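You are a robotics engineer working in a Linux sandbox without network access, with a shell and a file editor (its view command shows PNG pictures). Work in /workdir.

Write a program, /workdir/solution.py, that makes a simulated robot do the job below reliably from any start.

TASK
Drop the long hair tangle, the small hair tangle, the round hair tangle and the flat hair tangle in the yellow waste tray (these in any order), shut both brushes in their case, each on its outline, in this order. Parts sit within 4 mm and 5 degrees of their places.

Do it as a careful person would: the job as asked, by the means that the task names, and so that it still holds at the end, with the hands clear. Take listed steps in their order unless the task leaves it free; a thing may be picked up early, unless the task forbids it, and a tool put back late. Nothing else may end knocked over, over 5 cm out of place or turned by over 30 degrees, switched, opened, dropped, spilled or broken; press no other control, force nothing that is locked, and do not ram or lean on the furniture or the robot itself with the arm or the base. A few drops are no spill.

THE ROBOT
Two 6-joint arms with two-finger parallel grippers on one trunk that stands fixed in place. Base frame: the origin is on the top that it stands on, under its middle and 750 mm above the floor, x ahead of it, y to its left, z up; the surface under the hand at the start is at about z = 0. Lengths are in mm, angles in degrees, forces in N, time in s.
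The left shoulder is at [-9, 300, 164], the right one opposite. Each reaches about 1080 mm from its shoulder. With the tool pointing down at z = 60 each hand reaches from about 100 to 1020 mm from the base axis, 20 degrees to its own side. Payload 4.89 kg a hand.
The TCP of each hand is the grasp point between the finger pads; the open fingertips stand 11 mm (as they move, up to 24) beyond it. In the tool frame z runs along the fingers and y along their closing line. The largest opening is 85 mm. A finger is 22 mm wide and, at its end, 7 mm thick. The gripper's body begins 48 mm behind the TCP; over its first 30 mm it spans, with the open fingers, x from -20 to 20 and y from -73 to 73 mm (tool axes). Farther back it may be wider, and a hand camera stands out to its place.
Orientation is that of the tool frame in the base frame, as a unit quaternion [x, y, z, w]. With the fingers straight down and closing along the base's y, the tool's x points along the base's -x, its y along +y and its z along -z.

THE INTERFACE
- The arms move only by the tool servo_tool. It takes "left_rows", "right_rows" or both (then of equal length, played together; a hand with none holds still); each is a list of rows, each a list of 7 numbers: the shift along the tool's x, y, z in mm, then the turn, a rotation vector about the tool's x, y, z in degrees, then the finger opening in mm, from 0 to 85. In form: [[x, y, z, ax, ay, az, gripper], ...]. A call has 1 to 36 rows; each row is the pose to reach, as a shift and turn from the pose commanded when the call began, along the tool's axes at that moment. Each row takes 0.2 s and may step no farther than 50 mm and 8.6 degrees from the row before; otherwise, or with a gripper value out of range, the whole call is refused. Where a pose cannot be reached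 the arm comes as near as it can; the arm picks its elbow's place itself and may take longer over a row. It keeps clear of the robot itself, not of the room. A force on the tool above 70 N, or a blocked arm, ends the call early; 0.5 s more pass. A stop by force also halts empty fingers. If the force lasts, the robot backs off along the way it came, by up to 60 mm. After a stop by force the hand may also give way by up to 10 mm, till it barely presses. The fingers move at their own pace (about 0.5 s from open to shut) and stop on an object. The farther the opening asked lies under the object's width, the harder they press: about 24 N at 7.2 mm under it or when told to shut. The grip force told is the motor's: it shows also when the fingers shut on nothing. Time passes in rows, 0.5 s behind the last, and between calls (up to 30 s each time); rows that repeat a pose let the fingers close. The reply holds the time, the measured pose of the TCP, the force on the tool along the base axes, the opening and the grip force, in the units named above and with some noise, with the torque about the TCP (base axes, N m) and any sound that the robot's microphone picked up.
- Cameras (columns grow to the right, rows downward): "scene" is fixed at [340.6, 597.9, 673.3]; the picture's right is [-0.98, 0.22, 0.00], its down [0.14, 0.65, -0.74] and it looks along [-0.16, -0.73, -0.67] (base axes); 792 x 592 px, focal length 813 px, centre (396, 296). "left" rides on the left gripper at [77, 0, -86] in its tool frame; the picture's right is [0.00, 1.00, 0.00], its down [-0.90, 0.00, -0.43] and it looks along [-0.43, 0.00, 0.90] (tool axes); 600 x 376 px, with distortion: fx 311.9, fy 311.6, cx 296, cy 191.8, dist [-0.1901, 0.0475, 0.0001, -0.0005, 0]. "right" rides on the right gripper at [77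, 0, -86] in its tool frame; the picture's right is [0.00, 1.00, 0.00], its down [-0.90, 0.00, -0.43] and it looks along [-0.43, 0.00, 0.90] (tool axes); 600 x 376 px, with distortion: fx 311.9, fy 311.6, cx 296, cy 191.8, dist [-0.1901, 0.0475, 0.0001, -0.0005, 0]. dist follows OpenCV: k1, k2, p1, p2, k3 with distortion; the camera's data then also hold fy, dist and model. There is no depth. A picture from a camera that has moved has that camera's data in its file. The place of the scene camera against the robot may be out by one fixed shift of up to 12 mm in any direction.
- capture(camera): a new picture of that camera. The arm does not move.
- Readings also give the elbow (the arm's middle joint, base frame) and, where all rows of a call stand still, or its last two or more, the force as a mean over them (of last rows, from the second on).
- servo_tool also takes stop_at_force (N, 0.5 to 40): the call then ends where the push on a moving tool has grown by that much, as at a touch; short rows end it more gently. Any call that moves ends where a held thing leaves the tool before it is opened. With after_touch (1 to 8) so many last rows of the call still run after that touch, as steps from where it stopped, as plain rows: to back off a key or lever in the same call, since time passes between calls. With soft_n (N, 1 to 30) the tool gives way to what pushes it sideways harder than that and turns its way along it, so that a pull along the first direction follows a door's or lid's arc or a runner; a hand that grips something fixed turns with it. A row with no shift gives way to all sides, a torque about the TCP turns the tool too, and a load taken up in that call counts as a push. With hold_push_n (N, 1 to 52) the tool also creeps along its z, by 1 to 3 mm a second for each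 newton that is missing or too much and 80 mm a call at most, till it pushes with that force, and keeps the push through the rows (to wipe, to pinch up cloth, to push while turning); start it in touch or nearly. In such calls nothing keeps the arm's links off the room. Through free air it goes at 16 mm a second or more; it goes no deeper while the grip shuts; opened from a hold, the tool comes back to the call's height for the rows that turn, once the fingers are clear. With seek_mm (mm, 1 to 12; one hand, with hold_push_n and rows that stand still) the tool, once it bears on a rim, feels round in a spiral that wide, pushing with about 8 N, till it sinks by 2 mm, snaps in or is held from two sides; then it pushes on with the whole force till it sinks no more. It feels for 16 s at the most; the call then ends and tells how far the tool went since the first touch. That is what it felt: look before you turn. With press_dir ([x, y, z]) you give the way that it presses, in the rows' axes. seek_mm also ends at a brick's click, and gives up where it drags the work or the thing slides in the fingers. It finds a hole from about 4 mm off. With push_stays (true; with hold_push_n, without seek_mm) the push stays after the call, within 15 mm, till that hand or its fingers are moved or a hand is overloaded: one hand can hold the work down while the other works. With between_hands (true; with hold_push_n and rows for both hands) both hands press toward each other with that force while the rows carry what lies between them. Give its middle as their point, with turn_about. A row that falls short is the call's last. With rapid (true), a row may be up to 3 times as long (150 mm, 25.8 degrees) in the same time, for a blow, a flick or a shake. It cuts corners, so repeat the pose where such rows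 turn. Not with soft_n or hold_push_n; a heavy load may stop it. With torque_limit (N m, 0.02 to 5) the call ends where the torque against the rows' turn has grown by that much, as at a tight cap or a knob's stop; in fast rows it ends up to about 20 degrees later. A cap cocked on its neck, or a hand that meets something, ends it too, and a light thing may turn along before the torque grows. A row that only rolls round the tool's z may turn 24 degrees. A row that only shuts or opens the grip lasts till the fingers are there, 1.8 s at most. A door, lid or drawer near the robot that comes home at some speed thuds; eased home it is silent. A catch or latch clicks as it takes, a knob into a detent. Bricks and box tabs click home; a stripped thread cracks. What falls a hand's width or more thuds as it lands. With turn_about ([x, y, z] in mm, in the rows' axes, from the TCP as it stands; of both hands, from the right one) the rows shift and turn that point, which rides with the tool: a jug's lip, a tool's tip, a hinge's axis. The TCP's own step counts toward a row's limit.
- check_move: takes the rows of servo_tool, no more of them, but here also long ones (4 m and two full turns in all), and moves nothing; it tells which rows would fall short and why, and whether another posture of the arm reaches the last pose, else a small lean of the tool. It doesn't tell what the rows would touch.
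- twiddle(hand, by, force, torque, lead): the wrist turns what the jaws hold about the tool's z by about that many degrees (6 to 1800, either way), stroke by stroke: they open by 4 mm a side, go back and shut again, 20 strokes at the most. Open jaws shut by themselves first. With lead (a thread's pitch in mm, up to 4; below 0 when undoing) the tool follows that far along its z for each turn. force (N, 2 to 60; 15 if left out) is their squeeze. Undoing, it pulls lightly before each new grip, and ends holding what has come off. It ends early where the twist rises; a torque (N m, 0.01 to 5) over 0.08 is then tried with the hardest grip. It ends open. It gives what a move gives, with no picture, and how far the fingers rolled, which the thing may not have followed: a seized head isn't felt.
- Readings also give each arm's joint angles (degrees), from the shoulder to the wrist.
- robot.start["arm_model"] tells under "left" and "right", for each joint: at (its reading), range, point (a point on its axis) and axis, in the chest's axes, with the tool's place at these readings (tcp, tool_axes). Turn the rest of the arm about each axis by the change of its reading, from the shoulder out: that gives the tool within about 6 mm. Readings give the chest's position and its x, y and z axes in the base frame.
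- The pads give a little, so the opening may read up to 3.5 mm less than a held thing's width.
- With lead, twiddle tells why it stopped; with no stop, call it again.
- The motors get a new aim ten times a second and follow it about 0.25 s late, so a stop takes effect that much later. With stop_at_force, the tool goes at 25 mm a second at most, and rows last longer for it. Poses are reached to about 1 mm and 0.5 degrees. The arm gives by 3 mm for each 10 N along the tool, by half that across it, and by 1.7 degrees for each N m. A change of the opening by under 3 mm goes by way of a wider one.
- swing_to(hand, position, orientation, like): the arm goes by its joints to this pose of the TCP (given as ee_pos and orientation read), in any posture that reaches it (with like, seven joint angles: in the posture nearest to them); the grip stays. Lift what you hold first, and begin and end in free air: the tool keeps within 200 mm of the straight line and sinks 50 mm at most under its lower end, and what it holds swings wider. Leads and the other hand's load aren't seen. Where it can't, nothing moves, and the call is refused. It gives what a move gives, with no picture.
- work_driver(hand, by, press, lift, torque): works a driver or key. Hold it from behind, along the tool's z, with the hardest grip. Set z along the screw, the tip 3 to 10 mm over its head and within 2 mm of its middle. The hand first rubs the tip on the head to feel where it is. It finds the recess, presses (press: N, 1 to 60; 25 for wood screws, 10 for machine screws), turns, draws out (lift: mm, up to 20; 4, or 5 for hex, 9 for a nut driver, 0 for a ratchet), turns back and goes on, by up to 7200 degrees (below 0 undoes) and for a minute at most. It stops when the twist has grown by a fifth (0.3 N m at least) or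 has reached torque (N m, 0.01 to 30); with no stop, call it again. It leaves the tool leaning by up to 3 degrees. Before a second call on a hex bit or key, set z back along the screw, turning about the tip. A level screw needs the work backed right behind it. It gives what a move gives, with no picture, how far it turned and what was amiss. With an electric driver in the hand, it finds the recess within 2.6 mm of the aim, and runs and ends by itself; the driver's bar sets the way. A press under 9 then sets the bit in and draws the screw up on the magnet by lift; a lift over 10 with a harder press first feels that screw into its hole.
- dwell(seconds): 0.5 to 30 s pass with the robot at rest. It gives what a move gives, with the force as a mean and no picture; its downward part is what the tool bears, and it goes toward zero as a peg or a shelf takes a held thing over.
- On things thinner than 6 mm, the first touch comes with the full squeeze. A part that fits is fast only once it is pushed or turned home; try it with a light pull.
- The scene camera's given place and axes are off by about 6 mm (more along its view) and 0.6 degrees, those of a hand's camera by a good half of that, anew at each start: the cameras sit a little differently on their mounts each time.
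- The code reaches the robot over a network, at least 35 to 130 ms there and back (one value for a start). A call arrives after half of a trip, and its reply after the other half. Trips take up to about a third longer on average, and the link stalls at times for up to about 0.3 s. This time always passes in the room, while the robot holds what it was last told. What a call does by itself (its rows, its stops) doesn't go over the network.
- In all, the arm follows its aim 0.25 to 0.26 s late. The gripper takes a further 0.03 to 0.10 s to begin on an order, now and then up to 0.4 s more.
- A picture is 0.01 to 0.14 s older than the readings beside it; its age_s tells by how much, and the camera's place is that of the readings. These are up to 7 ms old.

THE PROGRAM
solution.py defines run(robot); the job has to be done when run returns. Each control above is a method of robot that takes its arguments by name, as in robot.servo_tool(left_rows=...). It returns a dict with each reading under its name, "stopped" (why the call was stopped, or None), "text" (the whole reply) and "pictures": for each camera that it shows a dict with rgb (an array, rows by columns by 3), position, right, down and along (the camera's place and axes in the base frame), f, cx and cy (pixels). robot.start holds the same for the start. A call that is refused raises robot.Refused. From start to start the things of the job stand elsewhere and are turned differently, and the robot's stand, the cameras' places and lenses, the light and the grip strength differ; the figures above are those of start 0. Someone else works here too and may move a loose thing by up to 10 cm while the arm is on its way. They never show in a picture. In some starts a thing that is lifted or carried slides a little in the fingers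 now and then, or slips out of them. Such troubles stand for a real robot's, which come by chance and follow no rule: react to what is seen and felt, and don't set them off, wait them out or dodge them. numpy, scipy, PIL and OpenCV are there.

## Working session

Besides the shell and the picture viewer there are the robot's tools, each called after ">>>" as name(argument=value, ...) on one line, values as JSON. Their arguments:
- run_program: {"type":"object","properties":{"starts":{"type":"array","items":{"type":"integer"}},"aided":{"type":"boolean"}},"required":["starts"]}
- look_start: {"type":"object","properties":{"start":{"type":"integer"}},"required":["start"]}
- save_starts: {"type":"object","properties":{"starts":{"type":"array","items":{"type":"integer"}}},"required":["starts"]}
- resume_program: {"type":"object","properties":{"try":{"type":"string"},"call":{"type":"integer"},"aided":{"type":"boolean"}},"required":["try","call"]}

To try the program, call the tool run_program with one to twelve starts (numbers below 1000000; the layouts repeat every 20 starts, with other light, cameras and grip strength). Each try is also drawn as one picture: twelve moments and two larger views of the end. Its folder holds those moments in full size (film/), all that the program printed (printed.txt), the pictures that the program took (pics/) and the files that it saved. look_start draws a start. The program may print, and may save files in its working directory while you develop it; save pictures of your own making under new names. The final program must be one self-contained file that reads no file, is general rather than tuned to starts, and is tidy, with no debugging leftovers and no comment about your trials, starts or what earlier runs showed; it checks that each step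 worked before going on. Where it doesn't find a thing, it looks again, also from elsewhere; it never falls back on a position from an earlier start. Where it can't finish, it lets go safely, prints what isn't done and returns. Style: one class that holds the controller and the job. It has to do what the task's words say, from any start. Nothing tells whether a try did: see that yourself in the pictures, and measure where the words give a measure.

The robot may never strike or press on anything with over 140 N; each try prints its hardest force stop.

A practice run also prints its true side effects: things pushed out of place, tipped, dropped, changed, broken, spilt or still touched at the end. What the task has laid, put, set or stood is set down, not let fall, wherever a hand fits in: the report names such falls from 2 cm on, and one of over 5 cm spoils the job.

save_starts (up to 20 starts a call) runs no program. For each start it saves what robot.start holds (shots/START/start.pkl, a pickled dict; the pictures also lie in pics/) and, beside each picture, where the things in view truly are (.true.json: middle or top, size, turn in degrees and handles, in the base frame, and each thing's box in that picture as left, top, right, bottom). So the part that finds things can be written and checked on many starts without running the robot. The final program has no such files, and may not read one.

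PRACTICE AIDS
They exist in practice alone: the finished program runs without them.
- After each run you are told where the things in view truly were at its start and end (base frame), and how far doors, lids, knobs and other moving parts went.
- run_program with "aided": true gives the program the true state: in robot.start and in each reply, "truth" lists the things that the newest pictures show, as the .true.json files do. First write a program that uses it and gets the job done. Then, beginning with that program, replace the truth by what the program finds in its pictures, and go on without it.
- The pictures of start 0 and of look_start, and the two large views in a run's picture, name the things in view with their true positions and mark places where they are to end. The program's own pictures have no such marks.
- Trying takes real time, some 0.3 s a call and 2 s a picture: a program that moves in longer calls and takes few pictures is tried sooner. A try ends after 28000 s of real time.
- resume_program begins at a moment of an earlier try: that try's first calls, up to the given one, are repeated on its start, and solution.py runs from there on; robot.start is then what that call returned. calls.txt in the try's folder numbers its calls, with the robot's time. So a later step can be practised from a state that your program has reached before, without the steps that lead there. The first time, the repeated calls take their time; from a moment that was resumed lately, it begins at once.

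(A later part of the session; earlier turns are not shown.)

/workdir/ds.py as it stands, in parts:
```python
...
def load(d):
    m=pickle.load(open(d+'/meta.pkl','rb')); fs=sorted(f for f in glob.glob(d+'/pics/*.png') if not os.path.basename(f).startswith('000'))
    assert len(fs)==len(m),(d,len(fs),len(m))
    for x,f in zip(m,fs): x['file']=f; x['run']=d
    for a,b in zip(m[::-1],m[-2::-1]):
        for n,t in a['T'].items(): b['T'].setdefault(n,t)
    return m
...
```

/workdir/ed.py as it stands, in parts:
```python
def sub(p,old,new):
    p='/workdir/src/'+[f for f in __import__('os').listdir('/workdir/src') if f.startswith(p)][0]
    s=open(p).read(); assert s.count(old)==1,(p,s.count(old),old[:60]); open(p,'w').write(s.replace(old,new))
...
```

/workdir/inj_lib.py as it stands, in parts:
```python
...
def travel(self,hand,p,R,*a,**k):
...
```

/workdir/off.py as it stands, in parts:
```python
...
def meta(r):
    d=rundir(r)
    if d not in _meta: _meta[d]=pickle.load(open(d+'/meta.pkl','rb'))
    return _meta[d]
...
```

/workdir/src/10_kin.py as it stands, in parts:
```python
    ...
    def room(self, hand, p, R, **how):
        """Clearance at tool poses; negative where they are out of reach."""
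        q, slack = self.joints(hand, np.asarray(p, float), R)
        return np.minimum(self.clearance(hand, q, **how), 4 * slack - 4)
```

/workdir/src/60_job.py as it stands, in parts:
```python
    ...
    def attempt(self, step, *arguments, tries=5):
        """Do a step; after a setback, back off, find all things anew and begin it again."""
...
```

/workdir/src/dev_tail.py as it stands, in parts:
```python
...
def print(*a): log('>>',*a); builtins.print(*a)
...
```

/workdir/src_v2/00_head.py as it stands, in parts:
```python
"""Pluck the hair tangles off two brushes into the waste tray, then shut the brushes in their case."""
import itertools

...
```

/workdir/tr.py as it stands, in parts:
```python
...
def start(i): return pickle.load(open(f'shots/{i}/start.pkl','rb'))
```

```bash
cd /workdir && cat src/60_job.py src/90_tail.py
```

```text
    # ------------------------------------------------------------------ carrying a brush

    def brush_frame(self, pose):
        """Origin and axes of a brush at a pose."""
        R = Rotation.from_euler("ZY", (pose[2], -pose[4]), degrees=True).as_matrix()
        return self.place(pose, NECK, 0, pose[3] + 7) - R @ (NECK, 0, 7), R

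    def grip_pose(self, pose, flip, lean, along):
        """Tool pose with the fingertips on both sides of a brush at a pose."""
        (origin, axes), R = self.brush_frame(pose), self.attitude(flip, lean, 0)
        tips = np.array([along, 0, 1.8 + 11 * abs(np.sin(np.radians(lean)))])
        return origin + axes @ (tips - self.tip(GRIP_WIDTH[along]) * R[:, 2]), axes @ R

    def choose_grip(self, colour, goal, hands=HANDS, alongs=(NECK,)):
        """Hand, camera side, lean and place with which a brush can be both gripped and laid at goal, or None."""
        best = (-np.inf, None)
        for hand, flip, lean, along in itertools.product(hands, (0, 180), (0, 12, -12, 25, -25), alongs):
            rooms = []
            for pose in (self.things[colour], goal):
                p, R = self.grip_pose(pose, flip, lean, along)
                touch = (colour, "counter", "case") if pose[3] > 2 else (colour, "counter")
                rooms.append(self.room(hand, p + np.linspace(0, 90, 3)[:, None] * UP, R, opening=GRIP_WIDTH[along] + 16,
                                       touch=touch, other=self.parked(hand)).min())
            score = min(*rooms, 22) - 0.2 * abs(lean) - 12 * (flip > 0) - (hand == "left") + self.rng.uniform(0, 5 * self.setbacks)
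            if min(rooms) > 3 and score > best[0]:
                best = score, (hand, flip, lean, along)
        return best[1]

    def take_hold(self, colour, hand, *grip):
        """Shut a hand on a brush where it lies."""
        width, (p, R) = GRIP_WIDTH[grip[-1]], self.grip_pose(self.things[colour], *grip)
        self.travel(hand, p + 90 * UP, R, 70)
        view = self.snap(hand)
        pose, count, share = self.fit(colour, [view], self.things[colour], (3, 3, 2, 0, 0))
        if count > 100 and share > 0.6:
            self.things[colour] = pose
        self.confirm(colour, view)
        p, R = self.grip_pose(self.things[colour], *grip)
        self.move(hand, p + 36 * UP, R, opening=width + 16)
        if self.move(hand, p, step=5, stop_at_force=6) and self.aim[hand][0][2] > p[2] + 3:
            raise Trouble(f"the fingers met something above the {colour} brush")
        if not width - 6 < self.grip(hand, 0) < width + 10:
            raise Trouble(f"missed the {colour} brush")
        origin, axes = self.brush_frame(self.things[colour])
        self.carried, self.picked_at = colour, (p, R)
        self.load[hand] = np.array([[*(origin + axes @ (a, 0, z) - p) @ R, r]
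                                    for a, z, r in ((-95, 12, 16), (-55, 12, 16), (35, 18, 21), (65, 18, 21), (93, 18, 21))])

    def let_go(self, hand):
        """Open the fingers off a brush that lies on something, and lift the hand."""
        self.grip(hand, self.width(hand) + 12)
        self.carried, self.load[hand] = None, None
        self.rise(hand, 70)

    def landing_pose(self, hand, view, goal, grip):
        """Tool pose that lays the carried brush at goal, allowing for how the view shows it to sit in the fingers."""
        (p, R), (now, axes) = self.grip_pose(goal, *grip), self.pose(hand)
        expected = goal + (*(now - p)[:2], Rotation.from_matrix(axes @ R.T).as_rotvec(degrees=True)[2], (now - p)[2], 0)
        pose, count, share = self.fit(self.carried, [view], expected, (3, 1, 0.7, 0, 0), (4, 3, 2.5))
        if grip[0] or count < 50 or share < 0.55 or np.abs(pose - expected).max() > 4:
            return p, R
        (origin, frame), (target, target_frame) = self.brush_frame(pose), self.brush_frame(goal)
        return target + target_frame @ frame.T @ (now - origin), target_frame @ frame.T @ axes

    def carry(self, colour, goal, choice):
        """Take a brush to a goal in the case or on the counter, and set it down there."""
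        hand, *grip = choice
        self.take_hold(colour, *choice)
        self.rise(hand, 48, step=8)
        p, R = self.grip_pose(goal, *grip)
        self.check_hold(hand)
        self.travel(hand, p + 46 * UP, R, step=28)
        if goal[3]:
            view = self.snap(hand)
            self.confirm("case", view)
            p, R = self.landing_pose(hand, view, goal, grip)
        self.move(hand, p + 32 * UP, R, step=6)
        self.move(hand, p - 4 * UP, step=3, stop_at_force=3)
        self.check_hold(hand)
        if goal[3] and self.pose(hand)[0][2] > p[2] + 9:
            raise Trouble(f"the {colour} brush does not go down into its place")
        self.things[colour] = goal
        self.let_go(hand)

    def check_hold(self, hand):
        if self.width(hand) < 10:
            raise Trouble(f"the {self.carried} brush slipped from the fingers")

    def space_around(self, colour, spot):
        """Distances of a brush at spot from each other thing, and the least one of fingers at its neck."""
        along = np.linspace(-100, 100, 21)
        brush, fingers = self.place(spot, along), self.place(spot, [NECK - 9, NECK + 9] * 2, [-25, -25, 25, 25])
        others = [box for name, box in self.obstacles() if name not in (colour, "counter")]
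        gaps = np.array([self.box_gap(brush, box) for box in others] + [self.wall - brush[:, 0]])
        half_width = np.interp(along, [-70, -20, 0, 20], [18, 10, 10, 24])
        return (gaps - half_width).min(1), min(self.box_gap(fingers, box).min() for box in others)

    def hemmed_in(self, colour):
        brush, fingers = self.space_around(colour, self.things[colour])
        return self.things[colour][3] < 2 and (brush.min() < -1 or fingers < 8)

    def slide_clear(self, colour):
        """Slide a brush out from under the lid, or from close beside another thing."""
        here = self.things[colour]
        now, options = self.space_around(colour, here)[0], []
        for way, far in itertools.product(range(0, 360, 20), (30, 55, 80)):
            steps = [here + k * far * np.append(self.heading(way), (0, 0)) for k in (0.25, 0.5, 0.75, 1)]
            spaces = [self.space_around(colour, spot) for spot in steps]
            if all((brush >= np.minimum(now - 2, 5)).all() for brush, _ in spaces) and steps[-1][0] > here[0] - 20:
                options.append((min(spaces[-1][0].min(), spaces[-1][1], 25) - 0.05 * far, steps[-1]))
        for _, goal in sorted(options, key=lambda option: -option[0])[:12]:
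            choice = self.choose_grip(colour, goal, alongs=tuple(GRIP_WIDTH))
            if choice:
                self.take_hold(colour, *choice)
                self.move(choice[0], self.grip_pose(goal, *choice[1:])[0], step=5, stop_at_force=8)
                self.things[colour] = goal
                return self.let_go(choice[0])
        raise Trouble(f"found no way to slide the {colour} brush clear")

    def free_spots(self, colour):
        """Poses on the counter where a brush would lie clear of everything, the nearest first."""
        here, spots = self.things[colour], []
        for x, y, yaw in itertools.product(np.arange(self.wall - 330, self.wall - 90, 25), np.arange(-650, self.busy, 25),
                                           (0, 25, -25, -50, -80, 50)):
            if x + 100 * np.cos(np.radians(yaw)) < self.wall - 90 and self.space_around(colour, (x, y, yaw))[0].min() > 26:
                spots.append((np.hypot(x - here[0], y - here[1]) + abs(self.wrap(yaw - here[2])), (x, y, yaw, 0, 0)))
        return [np.array(spot, float) for _, spot in sorted(spots)]

    def lay_elsewhere(self, colour, suits):
        """Lay a brush on the nearest free place that suits the next step."""
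        here = self.things[colour]
        for spot in self.free_spots(colour):
            self.things[colour] = spot
            workable = suits()
            self.things[colour] = here
            choice = workable and self.choose_grip(colour, spot)
            if choice:
                return self.carry(colour, spot, choice)
        raise Trouble(f"found no better place for the {colour} brush")

    # ------------------------------------------------------------------ the hair

    def pinch_pose(self, point, yaw):
        """Tool pose with the shut fingertips at a point."""
        return point + self.tip(0) * UP, self.attitude(yaw)

    def hold_pose(self, spot, along, lean, toward):
        """Tool pose in which the lower edge of the shut fingertips bears on the handle of a brush at spot."""
        R = self.attitude(toward + 180, lean, toward)
        return self.place(spot, along, 0, HANDLE_TOP) - self.tip(0) * R[..., 2] + 11 * R[..., 0], R

    def plan_pluck(self, colour, along, need=10.0):
        """How the left hand holds a brush down and how the right one is turned to pinch at along, or None."""
        spot, touch = self.things[colour], (colour, "counter")
        holds = np.array(list(itertools.product((-80, -64, -48), (18, 30, 42), range(-180, 180, 15))), float)
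        p, R = self.hold_pose(spot, *holds.T)
        room = np.minimum(self.room("left", p, R, opening=0, touch=touch, other=False),
                          self.room("left", p + 60 * UP, R, opening=0, other=False))
        fits = room > need
        if spot[3] > 2 or not fits.any():
            return None
        holds, room = holds[fits], room[fits]
        left = [self.body("left", self.joints("left", p[fits] + rise * UP, R[fits])[0], 0) for rise in (0, 60)]
        awkward = 0.12 * holds[:, 1] + 6 * np.abs(np.cos(np.radians(holds[:, 2] - spot[2]))) + 0.08 * np.abs(holds[:, 0] + 64)
        awkward += self.rng.uniform(0, 6 * self.setbacks, len(holds))
        best = (-np.inf, None)
        for turn in (0, 180, 18, -18, 162, -162):
            p, R = self.pinch_pose(self.place(spot, along, 0, BRISTLE_TOP), spot[2] + turn)
            p = p + np.linspace(0, DRAW, 3)[:, None] * UP
            own = self.room("right", p, R, opening=50, touch=touch, other=False).min()
            right, radii = self.body("right", self.joints("right", p, R)[0], 50)
            apart = np.min([self.gap(*left[0], balls, radii) for balls in right]
                           + [self.gap(*left[1], balls, radii) for balls in right[1:]], axis=0)
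            score = np.minimum(np.minimum(apart, own), 32) + np.minimum(room, 16) - awkward - 4 * (turn % 180 != 0)
            score[np.minimum(apart, own) < need] = -np.inf
            if score.max() > best[0]:
                best = score.max(), (holds[score.argmax()], turn)
        return best[1]

    def hold_down(self, colour, hold):
        """Press the handle of a brush onto the counter with the left hand, while the right camera watches the brush."""
        p, R = self.hold_pose(self.things[colour], *hold)
        self.travel("left", p + 60 * UP, R, 0, keep_off=8)
        self.confirm(colour, self.snap("right"))
        self.move("left", p + 5 * UP, R, step=12)
        self.play("left", [(p + 5 * UP, R)] * 8, hold_push_n=12, press_dir=[float(v) for v in -UP @ R], push_stays=True)
        if abs(self.pose("left")[0][2] - p[2]) > 4:
            raise Trouble(f"the left hand did not come to rest on the handle of the {colour} brush")

    def pinch(self, p, R, draw):
        """Pinch hair with the right hand at a pose, or on what it meets above that, and draw it up."""
        if self.move("right", p + 14 * UP, R, opening=50, stop_at_force=8) or self.move("right", p, step=5, stop_at_force=8):
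            self.rise("right", 3)
        if self.grip("right", 0) > 5:
            self.grip("right", 50)
            raise Trouble("the fingers shut on something thicker than hair")
        self.pinching = True
        self.rise("right", 40, step=4)
        self.rise("right", p[2] + draw - self.aim["right"][0][2], step=8)

    def pluck(self, colour, along):
        """Pull one tangle off a brush."""
        (hold, turn), spot = self.plan_pluck(colour, along), self.things[colour]
        p, R = self.pinch_pose(self.place(spot, along, 0, BRISTLE_TOP - 0.5), spot[2] + turn)
        self.travel("right", p + 75 * UP, R, 50)
        self.hold_down(colour, hold)
        if np.linalg.norm(self.aim["right"][0] - p) > 85:
            self.travel("right", p + 75 * UP, R, 50, make_way=False)
        self.pinch(p, R, DRAW)
        self.rise("left", 50)
        self.park("left")

    def drop_point(self):
        """The next bare point of the tray's floor."""
        return self.place(self.things["tray"], *[(22, 34), (-22, -34), (-22, 34), (22, -34)][self.binned % 4], 20)

    def drop_pose(self):
        """Tool pose with the fingertips low over that point."""
        options = []
        for turn, lean, toward in itertools.product((0, 180, 90, -90), (0, 15, 30), range(0, 360, 45)):
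            R = self.attitude(self.things["tray"][2] + turn, lean, toward)
            p = self.drop_point() - self.tip(0) * R[:, 2]
            room = self.room("right", p + np.array([[0], [110]]) * UP, R, opening=26, touch=("tray", "counter")).min()
            effort = np.abs(self.joints("right", p, R)[0] - self.angles("right")).max()
            options.append((min(room, 12) - 0.2 * lean - effort, room, p, R))
        _, room, p, R = max(options, key=lambda option: option[0])
        if room < 0:
            raise Trouble("the right hand cannot reach into the tray")
        return p, R

    def view_of_tray(self):
        """A view in which the tray has been found: from where the right hand is, or else from a better place."""
        view = self.snap("right")
        return view if self.locate("tray", view) else self.inspect("tray")

    def discard(self):
        """Let go of the pinched tangle in the tray, and see whether it lies there."""
        for _ in range(4):
            p, R = self.drop_pose()
            self.travel("right", p + 110 * UP, R, step=28)
            self.view_of_tray()
            p, R = self.drop_pose()
            if np.linalg.norm(self.aim["right"][0] - p - 110 * UP) < 15:
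                break
        self.travel("right", p + 60 * UP, R, step=28)
        if self.move("right", p, step=8, stop_at_force=8) and self.aim["right"][0][2] > p[2] + 8:
            raise Trouble("the fingers met something above the tray")
        self.grip("right", 26)
        self.pinching = False
        self.rise("right", 110, step=20)
        if self.hair_in_tray(self.view_of_tray()) > 45 or self.hair_in_tray(self.inspect("tray")) > 45:
            self.binned += 1

    def clean(self, colour):
        """Take the tangles off a brush to the tray, one by one."""
        for _ in range(10):
            if self.pinching:
                self.discard()
            hair = self.hair_on(colour, self.inspect(colour))
            if not hair:
                return
            if self.hemmed_in(colour):
                self.slide_clear(colour)
            elif all(self.plan_pluck(colour, along) for along in hair):
                self.pluck(colour, hair[-1])
            else:
                self.lay_elsewhere(colour, lambda: all(self.plan_pluck(colour, along, 15) for along in hair))
        raise Trouble(f"there is still hair on the {colour} brush")

    def loose_tangle(self):
        """Search the counter for a dropped tangle, and make sure of it from straight above. Returns where it is, or None."""
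        def around(near, height, reach):
            points = near + np.array(list(itertools.product((-reach, 0, reach), (-reach, 0, reach), (0,))))
            return self.loose_hair(self.look("right", points, height, (0, 90, -90, 180)), near, reach)

        for y, depth in itertools.product(np.arange(self.things["tray"][1], 60, 190), (300, 130)):
            for point in around(np.array([self.wall - depth, y, 0]), 300, 135):
                if sum(np.linalg.norm((point - spot)[:2]) < 12 for spot in self.plucked_at) < 3:
                    for point in around(point, 180, 25):
                        self.plucked_at.append(point)
                        return point
        return None

    def gather(self):
        """Pick up tangles that have dropped on their way to the tray."""
        for _ in range(8):
            if self.pinching:
                self.discard()
            point = self.loose_tangle() if self.binned < TANGLES else None
            if point is None:
                return
            under = [name for name, box in self.obstacles() if self.box_gap(point, box) < 0] + ["counter"]
            point[2] = 0.5 + HANDLE_TOP * any(colour in under for colour in BRUSHES)
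            poses = [self.pinch_pose(point + aside * self.heading(yaw), yaw) + (aside,) for yaw in range(0, 360, 20) for aside in (0, 6, -6)]
            p, R, _ = max(poses, key=lambda pose: min(self.room("right", *pose[:2], opening=50, touch=under), 12) - 0.5 * abs(pose[2])
                          + self.rng.uniform(0, 2))
            self.travel("right", p + 75 * UP, R, 50)
            self.pinch(p, R, 75)

    def clear_hair(self):
        """Bring all tangles to the tray. One that drops may land on a brush, so those are looked at again after a search."""
        for _ in range(3):
            before = self.binned
            for colour in BRUSHES:
                self.attempt(self.clean, colour)
            self.attempt(self.gather)
            if self.binned >= TANGLES or self.binned == before:
                return

    # ------------------------------------------------------------------ stowing

    def stow(self, colour):
        """Lay a brush on its outline, and again if it is not well on it."""
        def choose(hands=HANDS):
            return self.choose_grip(colour, self.outline_pose(colour), hands)

        if colour in self.seats:
            del self.seats[colour]
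            self.things[colour] = self.outline_pose(colour)
        for _ in range(6):
            view = self.inspect(colour)
            if not self.bare(colour):
                self.locate("case", view)
                along, across, yaw, z, tilt = self.relative(self.things[colour], self.outline_pose(colour))
                if np.hypot(along, across) < 2.6 and abs(yaw) < 3 and z < CASE_FLOOR + 3 and abs(tilt) < 3:
                    self.seats[colour] = self.relative(self.things.pop(colour), self.things["case"])
                    return
            choice = choose()
            if self.hemmed_in(colour):
                self.slide_clear(colour)
            elif choice:
                self.inspect("case", choice[0])
                choice = choose(choice[:1])
                if choice:
                    self.carry(colour, self.outline_pose(colour), choice)
            else:
                self.lay_elsewhere(colour, choose)
        raise Trouble(f"the {colour} brush does not lie on its outline")

    # ------------------------------------------------------------------ the lid

    def tab_pose(self, angle, lean, flip, corner):
        """Tool pose that has the lid's tab in one corner of the fingertips, so that they clear the lid's wall.

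        The fingers lean to point toward the latch side; corner is 1 for the one on the latch side, else -1.
        """
        case, a = self.things["case"], np.radians(angle)
        tab = self.place(case, HINGE + TAB_REACH * np.cos(a) - TAB_RISE * np.sin(a), 0,
                         HINGE_Z + TAB_REACH * np.sin(a) + TAB_RISE * np.cos(a))
        R = self.attitude(case[2] + 180, lean, case[2])
        p = tab - (self.tip(TAB_WIDTH) - 4.2) * R[..., 2] - corner * 7.0 * R[..., 0]
        return p, R * ([-1, -1, 1] if flip else [1, 1, 1])

    def plan_swing(self, hand, flip, corner, angles):
        """Cost and leans of the swing through these lid angles that leaves room and lets the tab turn least in the fingers."""
        leans = np.arange(-56.0, 38, 2)
        p, R = self.tab_pose(*np.meshgrid(angles, leans, indexing="ij"), flip, corner)
        how = dict(opening=56, touch=("case", "counter"), other=self.parked(hand))
        room = np.array([self.room(hand, *poses, **how) for poses in zip(p, R)])
        for k in (0, -1):
            room[k] = np.minimum(room[k], self.room(hand, p[k] - 50 * R[k, ..., 2], R[k], **how))
        slant, (least, most) = 90 + leans - angles[:, None], {1: (-120, -10), -1: (14, 84)}[corner]
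        cost = np.where((room > 4) & (slant >= least) & (slant <= most), 0.2 * np.maximum(16 - room, 0), np.inf)
        cost += 0.02 * np.maximum(np.abs(leans) - 36, 0)
        q, turn = self.joints(hand, p, R)[0], leans[:, None] - leans
        total, came_from = cost[0] + 0.5 * np.abs(q[0] - self.angles(hand)).max(1), []
        for k in range(1, len(angles)):
            smooth = (np.abs(turn) <= 4) & (np.abs(q[k][:, None] - q[k - 1]).max(-1) < 0.25)
            options = total + np.where(smooth, 0.05 * (turn - angles[k] + angles[k - 1]) ** 2, np.inf)
            came_from.append(options.argmin(1))
            total = options.min(1) + cost[k]
        path = [total.argmin()]
        for choice in came_from[::-1]:
            path.append(choice[path[-1]])
        return total.min() + self.rng.uniform(0, 3 * self.setbacks), ndimage.uniform_filter1d(leans[path[::-1]], 3, mode="nearest")

    def swing_lid(self, corner, ends):
        """Pinch the lid's tab lightly and lead it to the first of these angles that a hand can follow."""
        for end in ends:
            angles = np.linspace(self.lid, end, 32)
            plans = [(*self.plan_swing(*way, corner, angles), *way) for way in itertools.product(HANDS, (False, True))]
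            cost, leans, hand, flip = min(plans, key=lambda plan: plan[0])
            if np.isfinite(cost):
                break
        else:
            raise Trouble("no hand can follow the lid")
        self.park(HANDS[hand == "left"])
        p, R = self.tab_pose(self.lid, leans[0], flip, corner)
        self.travel(hand, p - 50 * R[:, 2], R, 58)
        self.confirm("lid", self.snap(hand))
        self.move(hand, p - 14 * R[:, 2], R)
        self.move(hand, p, step=4, stop_at_force=5)
        caught = self.grip(hand, TAB_WIDTH - 3) > TAB_WIDTH - 1.8
        if caught:
            self.clicked = False
            self.play(hand, zip(*self.tab_pose(angles, leans, flip, corner)))
            self.things["case"][4] = end if end == LID_UPRIGHT else 0
        self.grip(hand, 56)
        self.move(hand, self.aim[hand][0] - 50 * self.aim[hand][1][:, 2])
        if not caught:
            raise Trouble("missed the tab of the lid")

    def press_lid(self):
        """Press the lowered lid into its latch with a fingertip. Returns whether it went all the way down."""
        options, point = [], self.place(self.things["case"], 55, 0, LID_TOP)
        for hand, yaw, lean, toward in itertools.product(HANDS, range(0, 360, 45), (0, 20), range(0, 360, 90)):
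            R = self.attitude(yaw, lean, toward)
            p = point + (11 * abs(R[2, 0]) + 7 * abs(R[2, 1])) * UP - self.tip(0) * R[:, 2]
            room = self.room(hand, p + np.array([[0], [60]]) * UP, R, opening=0, touch=("case",), other=self.parked(hand)).min()
            options.append((min(room, 15) - 0.2 * lean, hand, p, R))
        _, hand, p, R = max(options, key=lambda option: option[0])
        self.travel(hand, p + 60 * UP, R, 0)
        self.move(hand, p + 20 * UP)
        self.move(hand, p - 9 * UP, step=2, stop_at_force=20)
        down = self.pose(hand)[0][2] < p[2] + 1.5
        self.rise(hand, 60)
        return down

    def shut_lid(self):
        """Stand the lid up, lead it down from the other side, and make sure of the latch."""
        for _ in range(6):
            self.inspect("case")
            if self.lid > LID_UPRIGHT + 12:
                self.swing_lid(1, [LID_UPRIGHT])
            elif self.lid > LID_AJAR:
                self.swing_lid(-1, [end for end in (0, 12, 25, 40) if end < self.lid])
            elif self.clicked or self.press_lid() or self.clicked:
                return
        raise Trouble("the lid does not latch")

    # ------------------------------------------------------------------ the job

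    def back_off(self):
        """Put a carried brush back where it was taken from, and lift both hands off the work."""
        for hand in HANDS:
            if self.load[hand] is not None:
                if self.width(hand) > 10:
                    p, R = self.picked_at
                    if self.aim[hand][0][2] < p[2] + 44:
                        self.rise(hand, p[2] + 48 - self.aim[hand][0][2], step=8)
                    self.travel(hand, p + 48 * UP, R, step=28)
                    self.move(hand, p - 6 * UP, step=4, stop_at_force=3)
                self.let_go(hand)
        for hand in HANDS[::-1]:
            if self.aim[hand][0][2] < 110:
                self.rise(hand, 50)

    def attempt(self, step, *arguments, tries=5):
        """Do a step; after a setback, back off, find all things anew and begin it again."""
        for self.setbacks in range(tries):
            try:
                if self.setbacks:
                    self.back_off()
                    self.survey()
                return step(*arguments)
            except Trouble as trouble:
                print(f"Setback: {trouble}.")
        raise Trouble("too many setbacks")

    def undone(self):
        """The parts of the job that are not known to be done."""
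        parts = [f"{TANGLES - self.binned} of the tangles were not seen to land in the tray"] * (self.binned < TANGLES)
        parts += [f"the {colour} brush is not on its outline" for colour in BRUSHES if colour not in self.seats]
        return parts + ["the case is not shut"] * (not self.shut)

    def run(self):
        try:
            self.attempt(self.survey, tries=2)
            for hand in HANDS:
                self.attempt(self.calibrate, hand)
            self.clear_hair()
            # The first brush is looked at once more, as it may have been nudged while the second was laid.
            for colour in BRUSHES + BRUSHES[:1]:
                self.attempt(self.stow, colour)
            self.attempt(self.shut_lid)
            self.shut = True
        except Trouble as trouble:
            print(f"Giving up: {trouble}.")
        for step in (self.back_off, lambda: self.park("left"), lambda: self.park("right")):
            try:
                step()
            except Trouble as trouble:
                print(f"Could not clear the hands: {trouble}.")
        print("Not done: " + "; ".join(self.undone()) + "." if self.undone() else "The job is done.")


def run(robot):
    BrushJob(robot).run()
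```

```bash
cd /workdir && cat inj_lib.py inj.sh src/dev_tail.py mkfinal.sh mkdev.sh lg.sh; ls runs | tail -30
```

```text
# ---- fault injection
RNG=None; LEFT={}
_run=run
def run(robot):
    global RNG
    RNG=np.random.default_rng(int(np.asarray(robot.start['pictures']['scene']['rgb']).sum())+SEED)
    LEFT.update(BUDGET); _run(robot)
def fire(kind,p):
    if LEFT.get(kind,0)>0 and RNG.uniform()<p:
        LEFT[kind]-=1; return True
    return False
def say(*a): print('INJ',*a)
_discard=BrushJob.discard
def discard(self):
    if self.pinching and fire('hair',0.5):
        here=self.aim['right'][0]; k=RNG.uniform(0.1,0.6)
        to=here+k*(self.drop_point()-here)*(1,1,0)+np.append(RNG.normal(0,12,2),0)
        self.travel('right',to,self.aim['right'][1],step=28); self.grip('right',26); self.grip('right',0); say('hair dropped at',to.round())
        if RNG.uniform()<0.5: raise Trouble('injected: held thing left')
    _discard(self)
BrushJob.discard=discard
_inspect=BrushJob.inspect
def inspect(self,name,*a):
    v=_inspect(self,name,*a)
    if sys._getframe(1).f_code.co_name!='stow' or name=='case' or self.things[name][3]==0:
        if fire('move',MOVE_P):
            d=np.append(self.heading(RNG.uniform(0,360))[:2]*RNG.uniform(15,100),(RNG.normal(0,8),0,0)); PENDING[name]=d
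    return v
PENDING={}
def apply(self,*names):
    for n in names:
        if n in PENDING and n in self.things:
            d=PENDING.pop(n); self.things[n]=self.things[n]+d; say('belief of',n,'off by',d[:3].round(),'before',sys._getframe(1).f_code.co_name)
BrushJob.inspect=inspect
_hair_on=BrushJob.hair_on
def hair_on(self,c,v):
    r=_hair_on(self,c,v); apply(self,c)
    if fire('tray',0.3): PENDING['tray']=np.append(self.heading(RNG.uniform(0,360))[:2]*RNG.uniform(30,100),(RNG.normal(0,8),0,0)); apply(self,'tray')
    return r
BrushJob.hair_on=hair_on
_choose=BrushJob.choose_grip
def choose_grip(self,c,*a,**k):
    if sys._getframe(1).f_code.co_name=='choose' and PENDING:
        apply(self,c,'case'); a=(self.outline_pose(c),)+a[1:]
    return _choose(self,c,*a,**k)
BrushJob.choose_grip=choose_grip
_swing=BrushJob.swing_lid
def swing_lid(self,corner,ends):
    apply(self,'case')
    if fire('lid',0.6):
        end=RNG.uniform(ends[0]+8,self.lid-12); say('lid left at',round(end)); _swing(self,corner,[end]); self.things['case'][4]=ends[0]; return
    _swing(self,corner,ends)
    if self.clicked and fire('click',1): self.clicked=False; say('click unheard')
BrushJob.swing_lid=swing_lid
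_carry,_travel=BrushJob.carry,BrushJob.travel
def travel(self,hand,p,R,*a,**k):
    if self.load[hand] is not None and sys._getframe(1).f_code.co_name=='carry':
        if fire('brush',0.6):
            kk=RNG.uniform(0.0,1.1); mid=self.between(self.aim[hand],(p,R),min(kk,1)); mid=(mid[0]+np.append(RNG.normal(0,6,2),0),mid[1])
            if self.room(hand,*mid)<10: mid=(mid[0]+14*UP,mid[1])
            _travel(self,hand,*mid,step=28); self.grip(hand,34); self.grip(hand,0); say(self.carried,'dropped at',round(kk,2),mid[0].round())
            raise Trouble('injected: held thing left')
        if fire('slide',0.6):
            d=RNG.uniform(-9,9); p=p+d*R[:,0]*(1,1,0); say('slide',round(d,1)); SLIDE[0]=d
    _travel(self,hand,p,R,*a,**k)
SLIDE=[0]
BrushJob.travel=travel
# usage: sh inj.sh "dict(hair=2)" seed move_p
(cat inj_lib.py; echo "BUDGET=$1; SEED=${2:-0}; MOVE_P=${3:-0.25}") > inj_now.py; sh mkdev.sh inj_now.py; python -c "import solution"


# ---- development logging
import pickle, traceback, builtins, sys
LOG=open('log.txt','w'); META=[]
np.set_printoptions(linewidth=200,suppress=True,precision=2)
def log(*a): builtins.print(*a,file=LOG,flush=True)
def print(*a): log('>>',*a); builtins.print(*a)
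def chain():
    f=sys._getframe(2); n=[]
    while f:
        if f.f_code.co_filename==chain.__code__.co_filename and f.f_code.co_name not in('w','run','attempt','clear_hair','<lambda>','<listcomp>','look'): n.append(f.f_code.co_name)
        f=f.f_back
    return '/'.join(n[::-1])
def short(a): return [x for x in a if not isinstance(x,dict) and not callable(x) and not (isinstance(x,list) and x and isinstance(x[0],dict))]
def watch(name,pre=False):
    f=getattr(BrushJob,name)
    def w(self,*a,**k):
        if pre: log('%.0f'%self.now['clock'],name,*short(a))
        try: r=f(self,*a,**k)
        except Trouble as e:
            log('   !',name,e,{h:(self.width(h),self.now[h+'_ee_pos']) for h in HANDS}); raise
        if not pre: log('    ',name,*short(a)[:1],'->',r)
        return r
    setattr(BrushJob,name,w)
for n in 'survey calibrate inspect carry slide_clear lay_elsewhere pluck discard gather pinch stow swing_lid press_lid back_off'.split(): watch(n,True)
for n in 'grip fit hair_on hair_in_tray loose_hair search relative landing_pose unmoved press_lid'.split(): watch(n)
_snap,_play,_agree=BrushJob.snap,BrushJob.play,BrushJob.agreement
def snap(self,hand):
    v=_snap(self,hand)
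    META.append(dict(tag=chain(),view={k:x for k,x in v.items() if k not in('rgb','tint')},things={k:x.copy() for k,x in self.things.items()},seats=dict(self.seats),carried=self.carried,
        err=dict(self.mount_error),white=dict(self.white),wall=self.wall,busy=self.busy,pose={h:self.pose(h) for h in HANDS},w={h:self.width(h) for h in HANDS},clock=self.now['clock'],truth=self.now.get('truth')))
    pickle.dump(META,open('meta.pkl','wb')); log('    pic',len(META)-1,hand,META[-1]['tag']); return v
def play(self,hand,poses,*a,**k):
    poses=list(poses); r=_play(self,hand,poses,*a,**k)
    if r or k or self.clicked: log('    play',chain(),hand,r,'off',self.pose(hand)[0]-poses[-1][0],'w',self.width(hand),'click'*self.clicked)
    return r
def agreement(self,*a):
    r=_agree(self,*a)
    if sys._getframe(1).f_code.co_name in('unmoved','locate'): log('     agree',r)
    return r
BrushJob.snap,BrushJob.play,BrushJob.agreement=snap,play,agreement
def run(robot):
    b=BrushJob(robot)
    try: b.run()
    finally: log(b.things,b.seats,b.mount_error); builtins.print('seats',[(s[:3]-[OUTLINE_SIDE[c],0,90]).round(1) for c,s in b.seats.items()])
cat src/[0-9]*.py > solution.py
cat src/[0-6]*.py src/dev_tail.py $1 > solution.py
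# usage: sh lg.sh run 'from-regex' 'to-regex' [grep -v regex]
sed 's/np.float64//g; s/array//g; s/np.int64//g; s/(\(-\?[0-9]*\.[0-9][0-9]\?\)[0-9]*)/\1/g; s/  */ /g; s/the force on the tool changed by as much.*as the tool got/TOUCH/' runs/$1*/log.txt | grep -v '^ *\[' | sed -n "/$2/,/$3/p" | grep -Ev "${4:-zzzz}" | cut -c1-190
017_start13
017_start15
017_start17
017_start24
017_start27
017_start9
018_start20
019_start21
019_start22
019_start23
020_start1004
020_start1005
020_start1006
020_start1007
020_start1008
020_start1009
020_start1010
020_start1011
021_start50012
021_start50013
021_start50014
021_start50015
021_start50016
021_start50017
021_start50018
021_start50019
022_start60000
022_start60002
022_start60009
022_start60014
```

```bash
cd /workdir && grep -n -B12 -A8 "fell short" runs/022_start60000/log.txt | cut -c1-220 | head -60; grep -n -i "short\|reach" runs/022_start60000/calls.txt | head
```

```text
75-     hair_on mint -> [np.float64(41.5497382198952)]
76-176 pluck mint 41.5497382198952
77-    pic 21 right clean/pluck/hold_down
78-     agree (199, np.float64(0.8268573376933595))
79-     unmoved mint -> True
80-    play clean/pluck/hold_down left None off [ 0.16  0.4  -5.21] w 0.0 
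81-198 pinch [ 290.83 -107.53   52.  ] [[ 1.   -0.09  0.  ]
82- [-0.09 -1.    0.  ]
83- [ 0.    0.   -1.  ]] 150.0
84-    play clean/pluck/pinch/move right None off [-0.83 -0.67 -0.1 ] w 49.9 
85-    play clean/pluck/pinch/move right None off [ 0.27  0.53 -0.2 ] w 49.9 
86-     grip right -> 0.3
87:    play clean/discard/travel/travel right fell short off [-8.74 16.36  0.39] w 0.0 
88:>> Setback: the right hand was stopped on its way: fell short.
89-220 back_off
90-220 survey
91-    pic 22 left survey
92-    pic 23 right survey
93-    pic 24 right survey
94-     search case -> [(np.float64(256.0), np.float64(92.0), np.int64(172))]
95-     search tray -> [(np.float64(452.0), np.float64(-400.0), np.int64(-88))]
96-     search mint -> [(np.float64(248.0), np.float64(-108.0), np.int64(-8)), (np.float64(108.00000000000001), np.float64(-96.0), np.int64(176))]
```

```bash
cd /workdir && ls runs/022_start60000; sed -n 1,400p runs/022_start60000/calls.txt | cut -c1-260 | awk 'NR>=58 && NR<=85'
```

```text
calls.txt
film
film.png
log.txt
meta.pkl
pics
printed.txt
solution.py
58 147.8 s servo_tool
59 147.9 s capture
60 158.6 s servo_tool
61 158.8 s capture
62 161.1 s servo_tool
63 164.3 s servo_tool
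64 165.5 s servo_tool
65 167.6 s servo_tool
66 167.8 s capture
67 172.0 s servo_tool
68 172.1 s capture
69 176.3 s servo_tool
70 176.4 s capture
71 181.9 s servo_tool
72 186.0 s servo_tool
73 188.0 s servo_tool
74 194.1 s servo_tool
75 194.2 s capture
76 196.2 s servo_tool
77 198.5 s servo_tool
78 201.8 s servo_tool
79 203.2 s servo_tool
80 204.7 s servo_tool
81 207.7 s servo_tool
82 211.4 s servo_tool
83 213.3 s servo_tool
84 218.0 s servo_tool
85 220.5 s servo_tool
```

```bash
cd /workdir && cat off.py && python - <<'E'
import pickle,numpy as np
m=pickle.load(open('runs/022_start60000/meta.pkl','rb'))
for k in (20,21,22,23): print(k,m[k]['tag'],{h:m[k]['pose'][h][0].round() for h in m[k]['pose']},m[k]['clock'])
E
grep -n "INJ\|Setback" runs/022_*/printed.txt | cut -c1-200
```

```text
"""offline helpers: rebuild job state from a run's meta.pkl"""
import pickle, glob, json, numpy as np, cv2, importlib.util, os
np.set_printoptions(linewidth=200,suppress=True,precision=2)
def load_mod():
    src=''.join(open(f).read() for f in sorted(glob.glob('/workdir/src/[0-9]*.py')))
    import types
    m=types.ModuleType('sol'); exec(compile(src,'sol','exec'),m.__dict__); return m
S=load_mod()
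class Fake:
    class Refused(Exception): pass
    def __init__(s,n): s.start=pickle.load(open(f'/workdir/shots/{n%20}/start.pkl','rb'))
def rundir(r):
    return r if os.path.isdir(r) else sorted(glob.glob(f'/workdir/runs/{r}*'))[0]
_meta={}
def meta(r):
    d=rundir(r)
    if d not in _meta: _meta[d]=pickle.load(open(d+'/meta.pkl','rb'))
    return _meta[d]
def picfile(r,k):
    fs=sorted(f for f in glob.glob(rundir(r)+'/pics/*.png') if not os.path.basename(f).startswith('000'))
    return fs[k]
def state(r,k,view=True):
    d=rundir(r); M=meta(r)[k]
    b=S.BrushJob(Fake(int(d.split('start')[-1])))
    b.things={n:x.copy() for n,x in M['things'].items()}; b.seats=dict(M['seats']); b.carried=M['carried']
    b.mount_error=dict(M['err']); b.white=dict(M['white']); b.wall=M['wall']; b.busy=M['busy']; b.aim=dict(M['pose'])
    from scipy.spatial.transform import Rotation
    for h in S.HANDS:
        b.now[h+'_ee_pos']=M['pose'][h][0]; b.now[h+'_orientation']=Rotation.from_matrix(M['pose'][h][1]).as_quat(); b.now[h+'_grip_width']=M['w'][h]; b.opening[h]=min(85,M['w'][h])
    v=None
    if view:
        v=dict(M['view'],rgb=cv2.imread(picfile(r,k))[...,::-1]); v=b.develop(v)
    return b,v
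def draw(b,v,items,scale=2,gamma=0.7):
    im=cv2.resize((255*(v['rgb'][...,::-1]/255.)**gamma).astype(np.uint8),None,fx=scale,fy=scale,interpolation=cv2.INTER_CUBIC)
    for name,pose in items:
        e=b.posed(name,b.shape(name,pose),pose); idx,clear,off,_=b.trace(v,e,3.6)
        for (x,y),c,o in zip(b.project(v,e[idx,:3]),clear,off):
            cv2.circle(im,(int((x+.5)*scale),int((y+.5)*scale)),1,(0,255,0) if c>0.3 and abs(o)<1.8 else (0,0,255),-1)
    return im
20 clean/inspect/inspect {'left': array([400., 300., 419.]), 'right': array([ 250., -139.,  117.])} 176.3
21 clean/pluck/hold_down {'left': array([170., -95.,  98.]), 'right': array([ 291., -107.,  127.])} 194.1
22 survey {'left': array([399.,  59., 367.]), 'right': array([ 249., -760.,  330.])} 228.9
23 survey {'left': array([402., 298., 418.]), 'right': array([ 399., -619.,  369.])} 235.2
runs/022_start60000/printed.txt:1:INJ hair dropped at [ 338. -133.  202.]
runs/022_start60000/printed.txt:2:Setback: injected: held thing left.
runs/022_start60000/printed.txt:3:INJ hair dropped at [ 406. -339.  383.]
runs/022_start60000/printed.txt:4:Setback: injected: held thing left.
runs/022_start60000/printed.txt:5:Setback: the right hand was stopped on its way: fell short.
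runs/022_start60002/printed.txt:1:INJ hair dropped at [ 460. -311.  202.]
runs/022_start60002/printed.txt:2:Setback: injected: held thing left.
runs/022_start60002/printed.txt:3:INJ hair dropped at [ 334. -430.   99.]
runs/022_start60002/printed.txt:4:Setback: injected: held thing left.
runs/022_start60002/printed.txt:5:INJ hair dropped at [ 417. -370.   99.]
runs/022_start60009/printed.txt:1:INJ hair dropped at [ 349. -361.  202.]
runs/022_start60009/printed.txt:2:Setback: injected: held thing left.
runs/022_start60009/printed.txt:3:INJ hair dropped at [ 367. -544.   99.]
runs/022_start60009/printed.txt:4:Setback: injected: held thing left.
runs/022_start60009/printed.txt:5:INJ hair dropped at [ 376. -554.   99.]
runs/022_start60014/printed.txt:1:INJ hair dropped at [ 490. -502.  202.]
runs/022_start60014/printed.txt:2:INJ hair dropped at [ 464. -599.  202.]
runs/022_start60014/printed.txt:3:Setback: injected: held thing left.
runs/022_start60014/printed.txt:4:INJ hair dropped at [ 436. -580.  202.]
runs/022_start60014/printed.txt:5:Setback: injected: held thing left.
runs/022_start60014/printed.txt:6:Setback: the fingers shut on something thicker than hair.
runs/022_start60014/printed.txt:7:Setback: the fingers shut on something thicker than hair.
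runs/022_start60014/printed.txt:8:Setback: the fingers shut on something thicker than hair.
runs/022_start60014/printed.txt:9:Setback: the fingers shut on something thicker than hair.
runs/022_start60014/printed.txt:10:Setback: the fingers shut on something thicker than hair.
```

```bash
cd /workdir && cat > solution.py <<'E'
def run(robot):
    print(robot.start['text'])
E
```

```text
(no output)
```

>>> resume_program(try="022_start60000", call=85)

```text
start 60000: the program ran to its end; ended at 222 s after 0 calls; force stops 0; side effects: hair mint flat is still touched; picture: runs/023_start60000/film.png
truly, at the start (base frame, mm): long hair tangle middle [348.0, -227.0, 32.0]; waste tray top [451.0, -403.0, 4.0], turned -88.0 degrees; small hair tangle middle [391.0, -229.0, 32.0]; round hair tangle middle [328.0, -111.0, 32.0]; flat hair tangle middle [288.0, -110.0, 32.0]; brush case middle [257.0, 91.0, 12.0], turned 173.0 degrees; mint hairbrush middle [248.0, -104.0, 14.0], turned -5.0 degrees; pink hairbrush middle [304.0, -234.0, 14.0], turned 4.0 degrees; yellow waste tray middle [451.0, -403.0, 18.0], turned -88.0 degrees; brush case lid middle [420.0, 72.0, 15.0], turned to 176.0 degrees (shut 0.0, open 176.0)
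truly, at the end (base frame, mm): long hair tangle middle [348.0, -227.0, 32.0]; waste tray top [451.0, -403.0, 4.0], turned -88.0 degrees; small hair tangle middle [391.0, -229.0, 32.0]; round hair tangle middle [334.0, -169.0, 6.0]; flat hair tangle middle [409.0, -290.0, 185.0]; brush case middle [257.0, 91.0, 12.0], turned 173.0 degrees; mint hairbrush middle [248.0, -104.0, 14.0], turned -5.0 degrees; pink hairbrush middle [304.0, -234.0, 14.0], turned 4.0 degrees; yellow waste tray middle [451.0, -403.0, 18.0], turned -88.0 degrees; brush case lid middle [420.0, 72.0, 15.0], turned to 176.0 degrees (shut 0.0, open 176.0)
truly, parts that move: brush case lid turns from 0 (shut) to 176 (open) degrees: 176 at the start, 176 to 176 on the way, 176 at the end
clock: 222.3
left_ee_pos: [399.9, 299.6, 417.9]
left_orientation: [-0.003, 1.0, 0.001, -0.004]
left_wrist_force: [-0.1, -0.2, 0.0]
left_moment: [0.0, 0.0, 0.01]
left_grip_width: 0.0
left_gripper_force: 24.2
left_joint angles: [-2.2, -19.6, 0.0, 95.4, 75.2, 90.1, -1.9]
left_elbow: [-82.3, 406.8, 562.8]
right_ee_pos: [410.2, -290.3, 202.7]
right_orientation: [0.999, -0.045, -0.001, 0.001]
right_wrist_force: [0.5, 0.2, -0.5]
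right_moment: [-0.03, 0.05, -0.02]
right_grip_width: 0.2
right_gripper_force: 29.6
right_joint angles: [-0.6, -16.7, 0.0, 125.5, 108.7, 90.1, -175.5]
right_elbow: [-61.0, -410.8, 569.7]
right hand out of reach, approached as far as the arm can: row 9 (row 9: joint 6 at its end (1 is at the shoulder); short by 10.0 mm and 0.0 degrees)
right joints allow a turn about the tool's z of: [350.0, 0.0]
chest position: [0.0, -0.1, 164.0]
chest axes: [[1.0, 0.0, 0.0], [0.0, 1.0, 0.0], [0.0, 0.0, 1.0]]
```

```bash
cd /workdir && cat ed.py && python - <<'E'
from ed import *
sub('60','''            self.attempt(self.gather)
            if self.binned''','''            with contextlib.suppress(Trouble):
                self.attempt(self.gather)
            if self.binned''')
sub('00','import itertools','import contextlib\nimport itertools')
s=open('inj_lib.py').read()
s=s.replace("""        self.travel('right',to,self.aim['right'][1],step=28); self.grip""","""        if self.room('right',to,self.aim['right'][1])<10: to=here
        self.travel('right',to,self.aim['right'][1],step=28); self.grip""")
open('inj_lib.py','w').write(s)
E
sh inj.sh "dict(hair=3)" 0 0
```

```text
def sub(p,old,new):
    p='/workdir/src/'+[f for f in __import__('os').listdir('/workdir/src') if f.startswith(p)][0]
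    s=open(p).read(); assert s.count(old)==1,(p,s.count(old),old[:60]); open(p,'w').write(s.replace(old,new))
def between(p,a,b,new):
    p='/workdir/src/'+[f for f in __import__('os').listdir('/workdir/src') if f.startswith(p)][0]
    s=open(p).read(); i=s.index(a); j=s.index(b,i) if b else len(s); open(p,'w').write(s[:i]+new+s[j:])
```

>>> run_program(starts=[60000,60002,60009,60014])

```text
start 60000: the program ran to its end; ended at 1214 s after 578 calls; force stops 0; side effects: none; picture: runs/024_start60000/film.png
truly, at the start (base frame, mm): long hair tangle middle [348.0, -227.0, 32.0]; waste tray top [451.0, -403.0, 4.0], turned -88.0 degrees; small hair tangle middle [391.0, -229.0, 32.0]; round hair tangle middle [328.0, -111.0, 32.0]; flat hair tangle middle [288.0, -110.0, 32.0]; brush case middle [257.0, 91.0, 12.0], turned 173.0 degrees; mint hairbrush middle [248.0, -104.0, 14.0], turned -5.0 degrees; pink hairbrush middle [304.0, -234.0, 14.0], turned 4.0 degrees; yellow waste tray middle [451.0, -403.0, 18.0], turned -88.0 degrees; brush case lid middle [420.0, 72.0, 15.0], turned to 176.0 degrees (shut 0.0, open 176.0)
truly, at the end (base frame, mm): long hair tangle middle [420.0, -386.0, 9.0]; waste tray top [451.0, -403.0, 4.0], turned -88.0 degrees; small hair tangle middle [488.0, -436.0, 8.0]; round hair tangle middle [344.0, -135.0, 6.0]; flat hair tangle middle [303.0, -136.0, 4.0]; brush case middle [253.0, 90.0, 12.0], turned 173.0 degrees; mint hairbrush middle [286.0, 87.0, 19.0], turned -97.0 degrees; pink hairbrush middle [216.0, 95.0, 19.0], turned -97.0 degrees
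truly, parts that move: brush case lid turns from 0 (shut) to 176 (open) degrees: 176 at the start, -0 to 176 on the way, -0 at the end
INJ hair dropped at [ 338. -134.  202.]
Setback: injected: held thing left.
INJ hair dropped at [ 408. -339.  383.]
Setback: injected: held thing left.
INJ hair dropped at [ 291. -109.  202.]
Not done: 2 of the tangles were not seen to land in the tray.
seats [array([ 1.1, -0.2,  0.2]), array([ 1.9, -0.3,  0.2])]

start 60002: the program ran to its end; ended at 575 s after 271 calls; force stops 0; side effects: none; picture: runs/024_start60002/film.png
truly, at the start (base frame, mm): long hair tangle middle [444.0, -281.0, 32.0]; waste tray top [287.0, -428.0, 4.0], turned -70.0 degrees; small hair tangle middle [485.0, -292.0, 32.0]; round hair tangle middle [255.0, -124.0, 32.0]; flat hair tangle middle [215.0, -119.0, 32.0]; brush case middle [299.0, 71.0, 12.0], turned -74.0 degrees; mint hairbrush middle [176.0, -110.0, 14.0], turned -11.0 degrees; pink hairbrush middle [399.0, -279.0, 14.0], turned -8.0 degrees; yellow waste tray middle [287.0, -428.0, 18.0], turned -70.0 degrees; brush case lid middle [255.0, 228.0, 15.0], turned to 176.0 degrees (shut 0.0, open 176.0)
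truly, at the end (base frame, mm): long hair tangle middle [315.0, -391.0, 9.0]; waste tray top [287.0, -428.0, 4.0], turned -70.0 degrees; small hair tangle middle [350.0, -413.0, 8.0]; round hair tangle middle [323.0, -443.0, 9.0]; flat hair tangle middle [245.0, -422.0, 8.0]; brush case middle [301.0, 69.0, 12.0], turned -74.0 degrees; mint hairbrush middle [291.0, 103.0, 19.0], turned 16.0 degrees; pink hairbrush middle [310.0, 35.0, 19.0], turned 16.0 degrees
truly, parts that move: brush case lid turns from 0 (shut) to 176 (open) degrees: 176 at the start, -0 to 176 on the way, -0 at the end
INJ hair dropped at [ 460. -311.  202.]
Setback: injected: held thing left.
INJ hair dropped at [ 354. -379.   99.]
Setback: injected: held thing left.
INJ hair dropped at [ 356. -405.   99.]
Not done: 1 of the tangles were not seen to land in the tray.
seats [array([ 0.3, -1.8,  0. ]), array([-0.4, -1.2,  0.2])]

start 60009: the program ran to its end; ended at 507 s after 217 calls; force stops 0; side effects: none; picture: runs/024_start60009/film.png
truly, at the start (base frame, mm): long hair tangle middle [399.0, -338.0, 32.0]; waste tray top [315.0, -522.0, 4.0], turned -119.0 degrees; small hair tangle middle [441.0, -337.0, 32.0]; round hair tangle middle [332.0, -151.0, 32.0]; flat hair tangle middle [293.0, -158.0, 32.0]; brush case middle [378.0, 37.0, 12.0], turned -151.0 degrees; mint hairbrush middle [253.0, -159.0, 14.0], turned 5.0 degrees; pink hairbrush middle [355.0, -349.0, 14.0], turned 9.0 degrees; yellow waste tray middle [315.0, -522.0, 18.0], turned -119.0 degrees; brush case lid middle [521.0, 117.0, 15.0], turned to 176.0 degrees (shut 0.0, open 176.0)
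truly, at the end (base frame, mm): long hair tangle middle [356.0, -515.0, 9.0]; waste tray top [315.0, -522.0, 4.0], turned -119.0 degrees; small hair tangle middle [309.0, -479.0, 8.0]; round hair tangle middle [276.0, -517.0, 9.0]; flat hair tangle middle [338.0, -554.0, 8.0]; brush case middle [370.0, 37.0, 12.0], turned -151.0 degrees; mint hairbrush middle [400.0, 54.0, 19.0], turned -61.0 degrees; pink hairbrush middle [341.0, 21.0, 19.0], turned -61.0 degrees; yellow waste tray middle [315.0, -522.0, 18.0], turned -119.0 degrees; plastic cup middle [405.0, 500.0, 50.0], turned -90.0 degrees; lilac hairbrush middle [306.0, 410.0, 14.0], turned 3.0 degrees; brush-cleaning rake middle [251.0, 330.0, 7.0], turned 10.0 degrees; old toothbrush middle [260.0, 265.0, 8.0], turned -10.0 degrees
truly, parts that move: brush case lid turns from 0 (shut) to 176 (open) degrees: 176 at the start, -0 to 176 on the way, -0 at the end
INJ hair dropped at [ 348. -361.  202.]
Setback: injected: held thing left.
The job is done.
seats [array([-1.8, -1.3,  0.5]), array([ 0.6, -1.2,  0.3])]

start 60014: the program ran to its end; ended at 626 s after 294 calls; force stops 0; side effects: none; picture: runs/024_start60014/film.png
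truly, at the start (base frame, mm): long hair tangle middle [434.0, -544.0, 32.0]; waste tray top [455.0, -714.0, 4.0], turned -65.0 degrees; small hair tangle middle [476.0, -550.0, 32.0]; round hair tangle middle [525.0, -473.0, 32.0]; flat hair tangle middle [486.0, -476.0, 32.0]; brush case middle [403.0, -254.0, 12.0], turned -30.0 degrees; mint hairbrush middle [445.0, -474.0, 14.0], turned 0.0 degrees; pink hairbrush middle [389.0, -549.0, 14.0], turned 0.0 degrees; old toothbrush middle [260.0, 65.0, 8.0], turned -10.0 degrees; brush case lid middle [261.0, -172.0, 15.0], turned to 176.0 degrees (shut 0.0, open 176.0); lilac hairbrush middle [306.0, 210.0, 14.0], turned 3.0 degrees; brush-cleaning rake middle [251.0, 130.0, 7.0], turned 10.0 degrees; plastic cup middle [405.0, 300.0, 50.0], turned -90.0 degrees; yellow waste tray middle [455.0, -714.0, 18.0], turned -65.0 degrees
truly, at the end (base frame, mm): long hair tangle middle [437.0, -698.0, 9.0]; waste tray top [455.0, -714.0, 4.0], turned -65.0 degrees; small hair tangle middle [419.0, -707.0, 8.0]; round hair tangle middle [498.0, -719.0, 11.0]; flat hair tangle middle [494.0, -684.0, 8.0]; brush case middle [406.0, -252.0, 12.0], turned -30.0 degrees; mint hairbrush middle [374.0, -234.0, 19.0], turned 60.0 degrees; plastic cup middle [405.0, 300.0, 50.0], turned -90.0 degrees; yellow waste tray middle [455.0, -714.0, 18.0], turned -65.0 degrees; hair dryer switch middle [438.0, 446.0, 44.0], slid to -0.0 (shut 0.0, open 24.0); spray bottle middle [440.0, 545.0, 135.0], turned 0.0 degrees; hair dryer middle [467.0, 412.0, 35.0], turned -90.0 degrees; lilac hairbrush middle [306.0, 210.0, 14.0], turned 3.0 degrees; sponge middle [250.0, 300.0, 16.0]
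truly, parts that move: brush case lid turns from 0 (shut) to 176 (open) degrees: 176 at the start, -0 to 176 on the way, -0 at the end; hair dryer switch slides from 0 (shut) to 24 (open) mm: -0 at the start, -0 to -0 on the way, -0 at the end
INJ hair dropped at [ 490. -502.  202.]
INJ hair dropped at [ 464. -600.  202.]
Setback: injected: held thing left.
INJ hair dropped at [ 436. -580.  202.]
Setback: injected: held thing left.
Not done: 1 of the tangles were not seen to land in the tray.
seats [array([ 1.3,  0.7, -0.2]), array([-1.4, -0.4, -0.1])]
```

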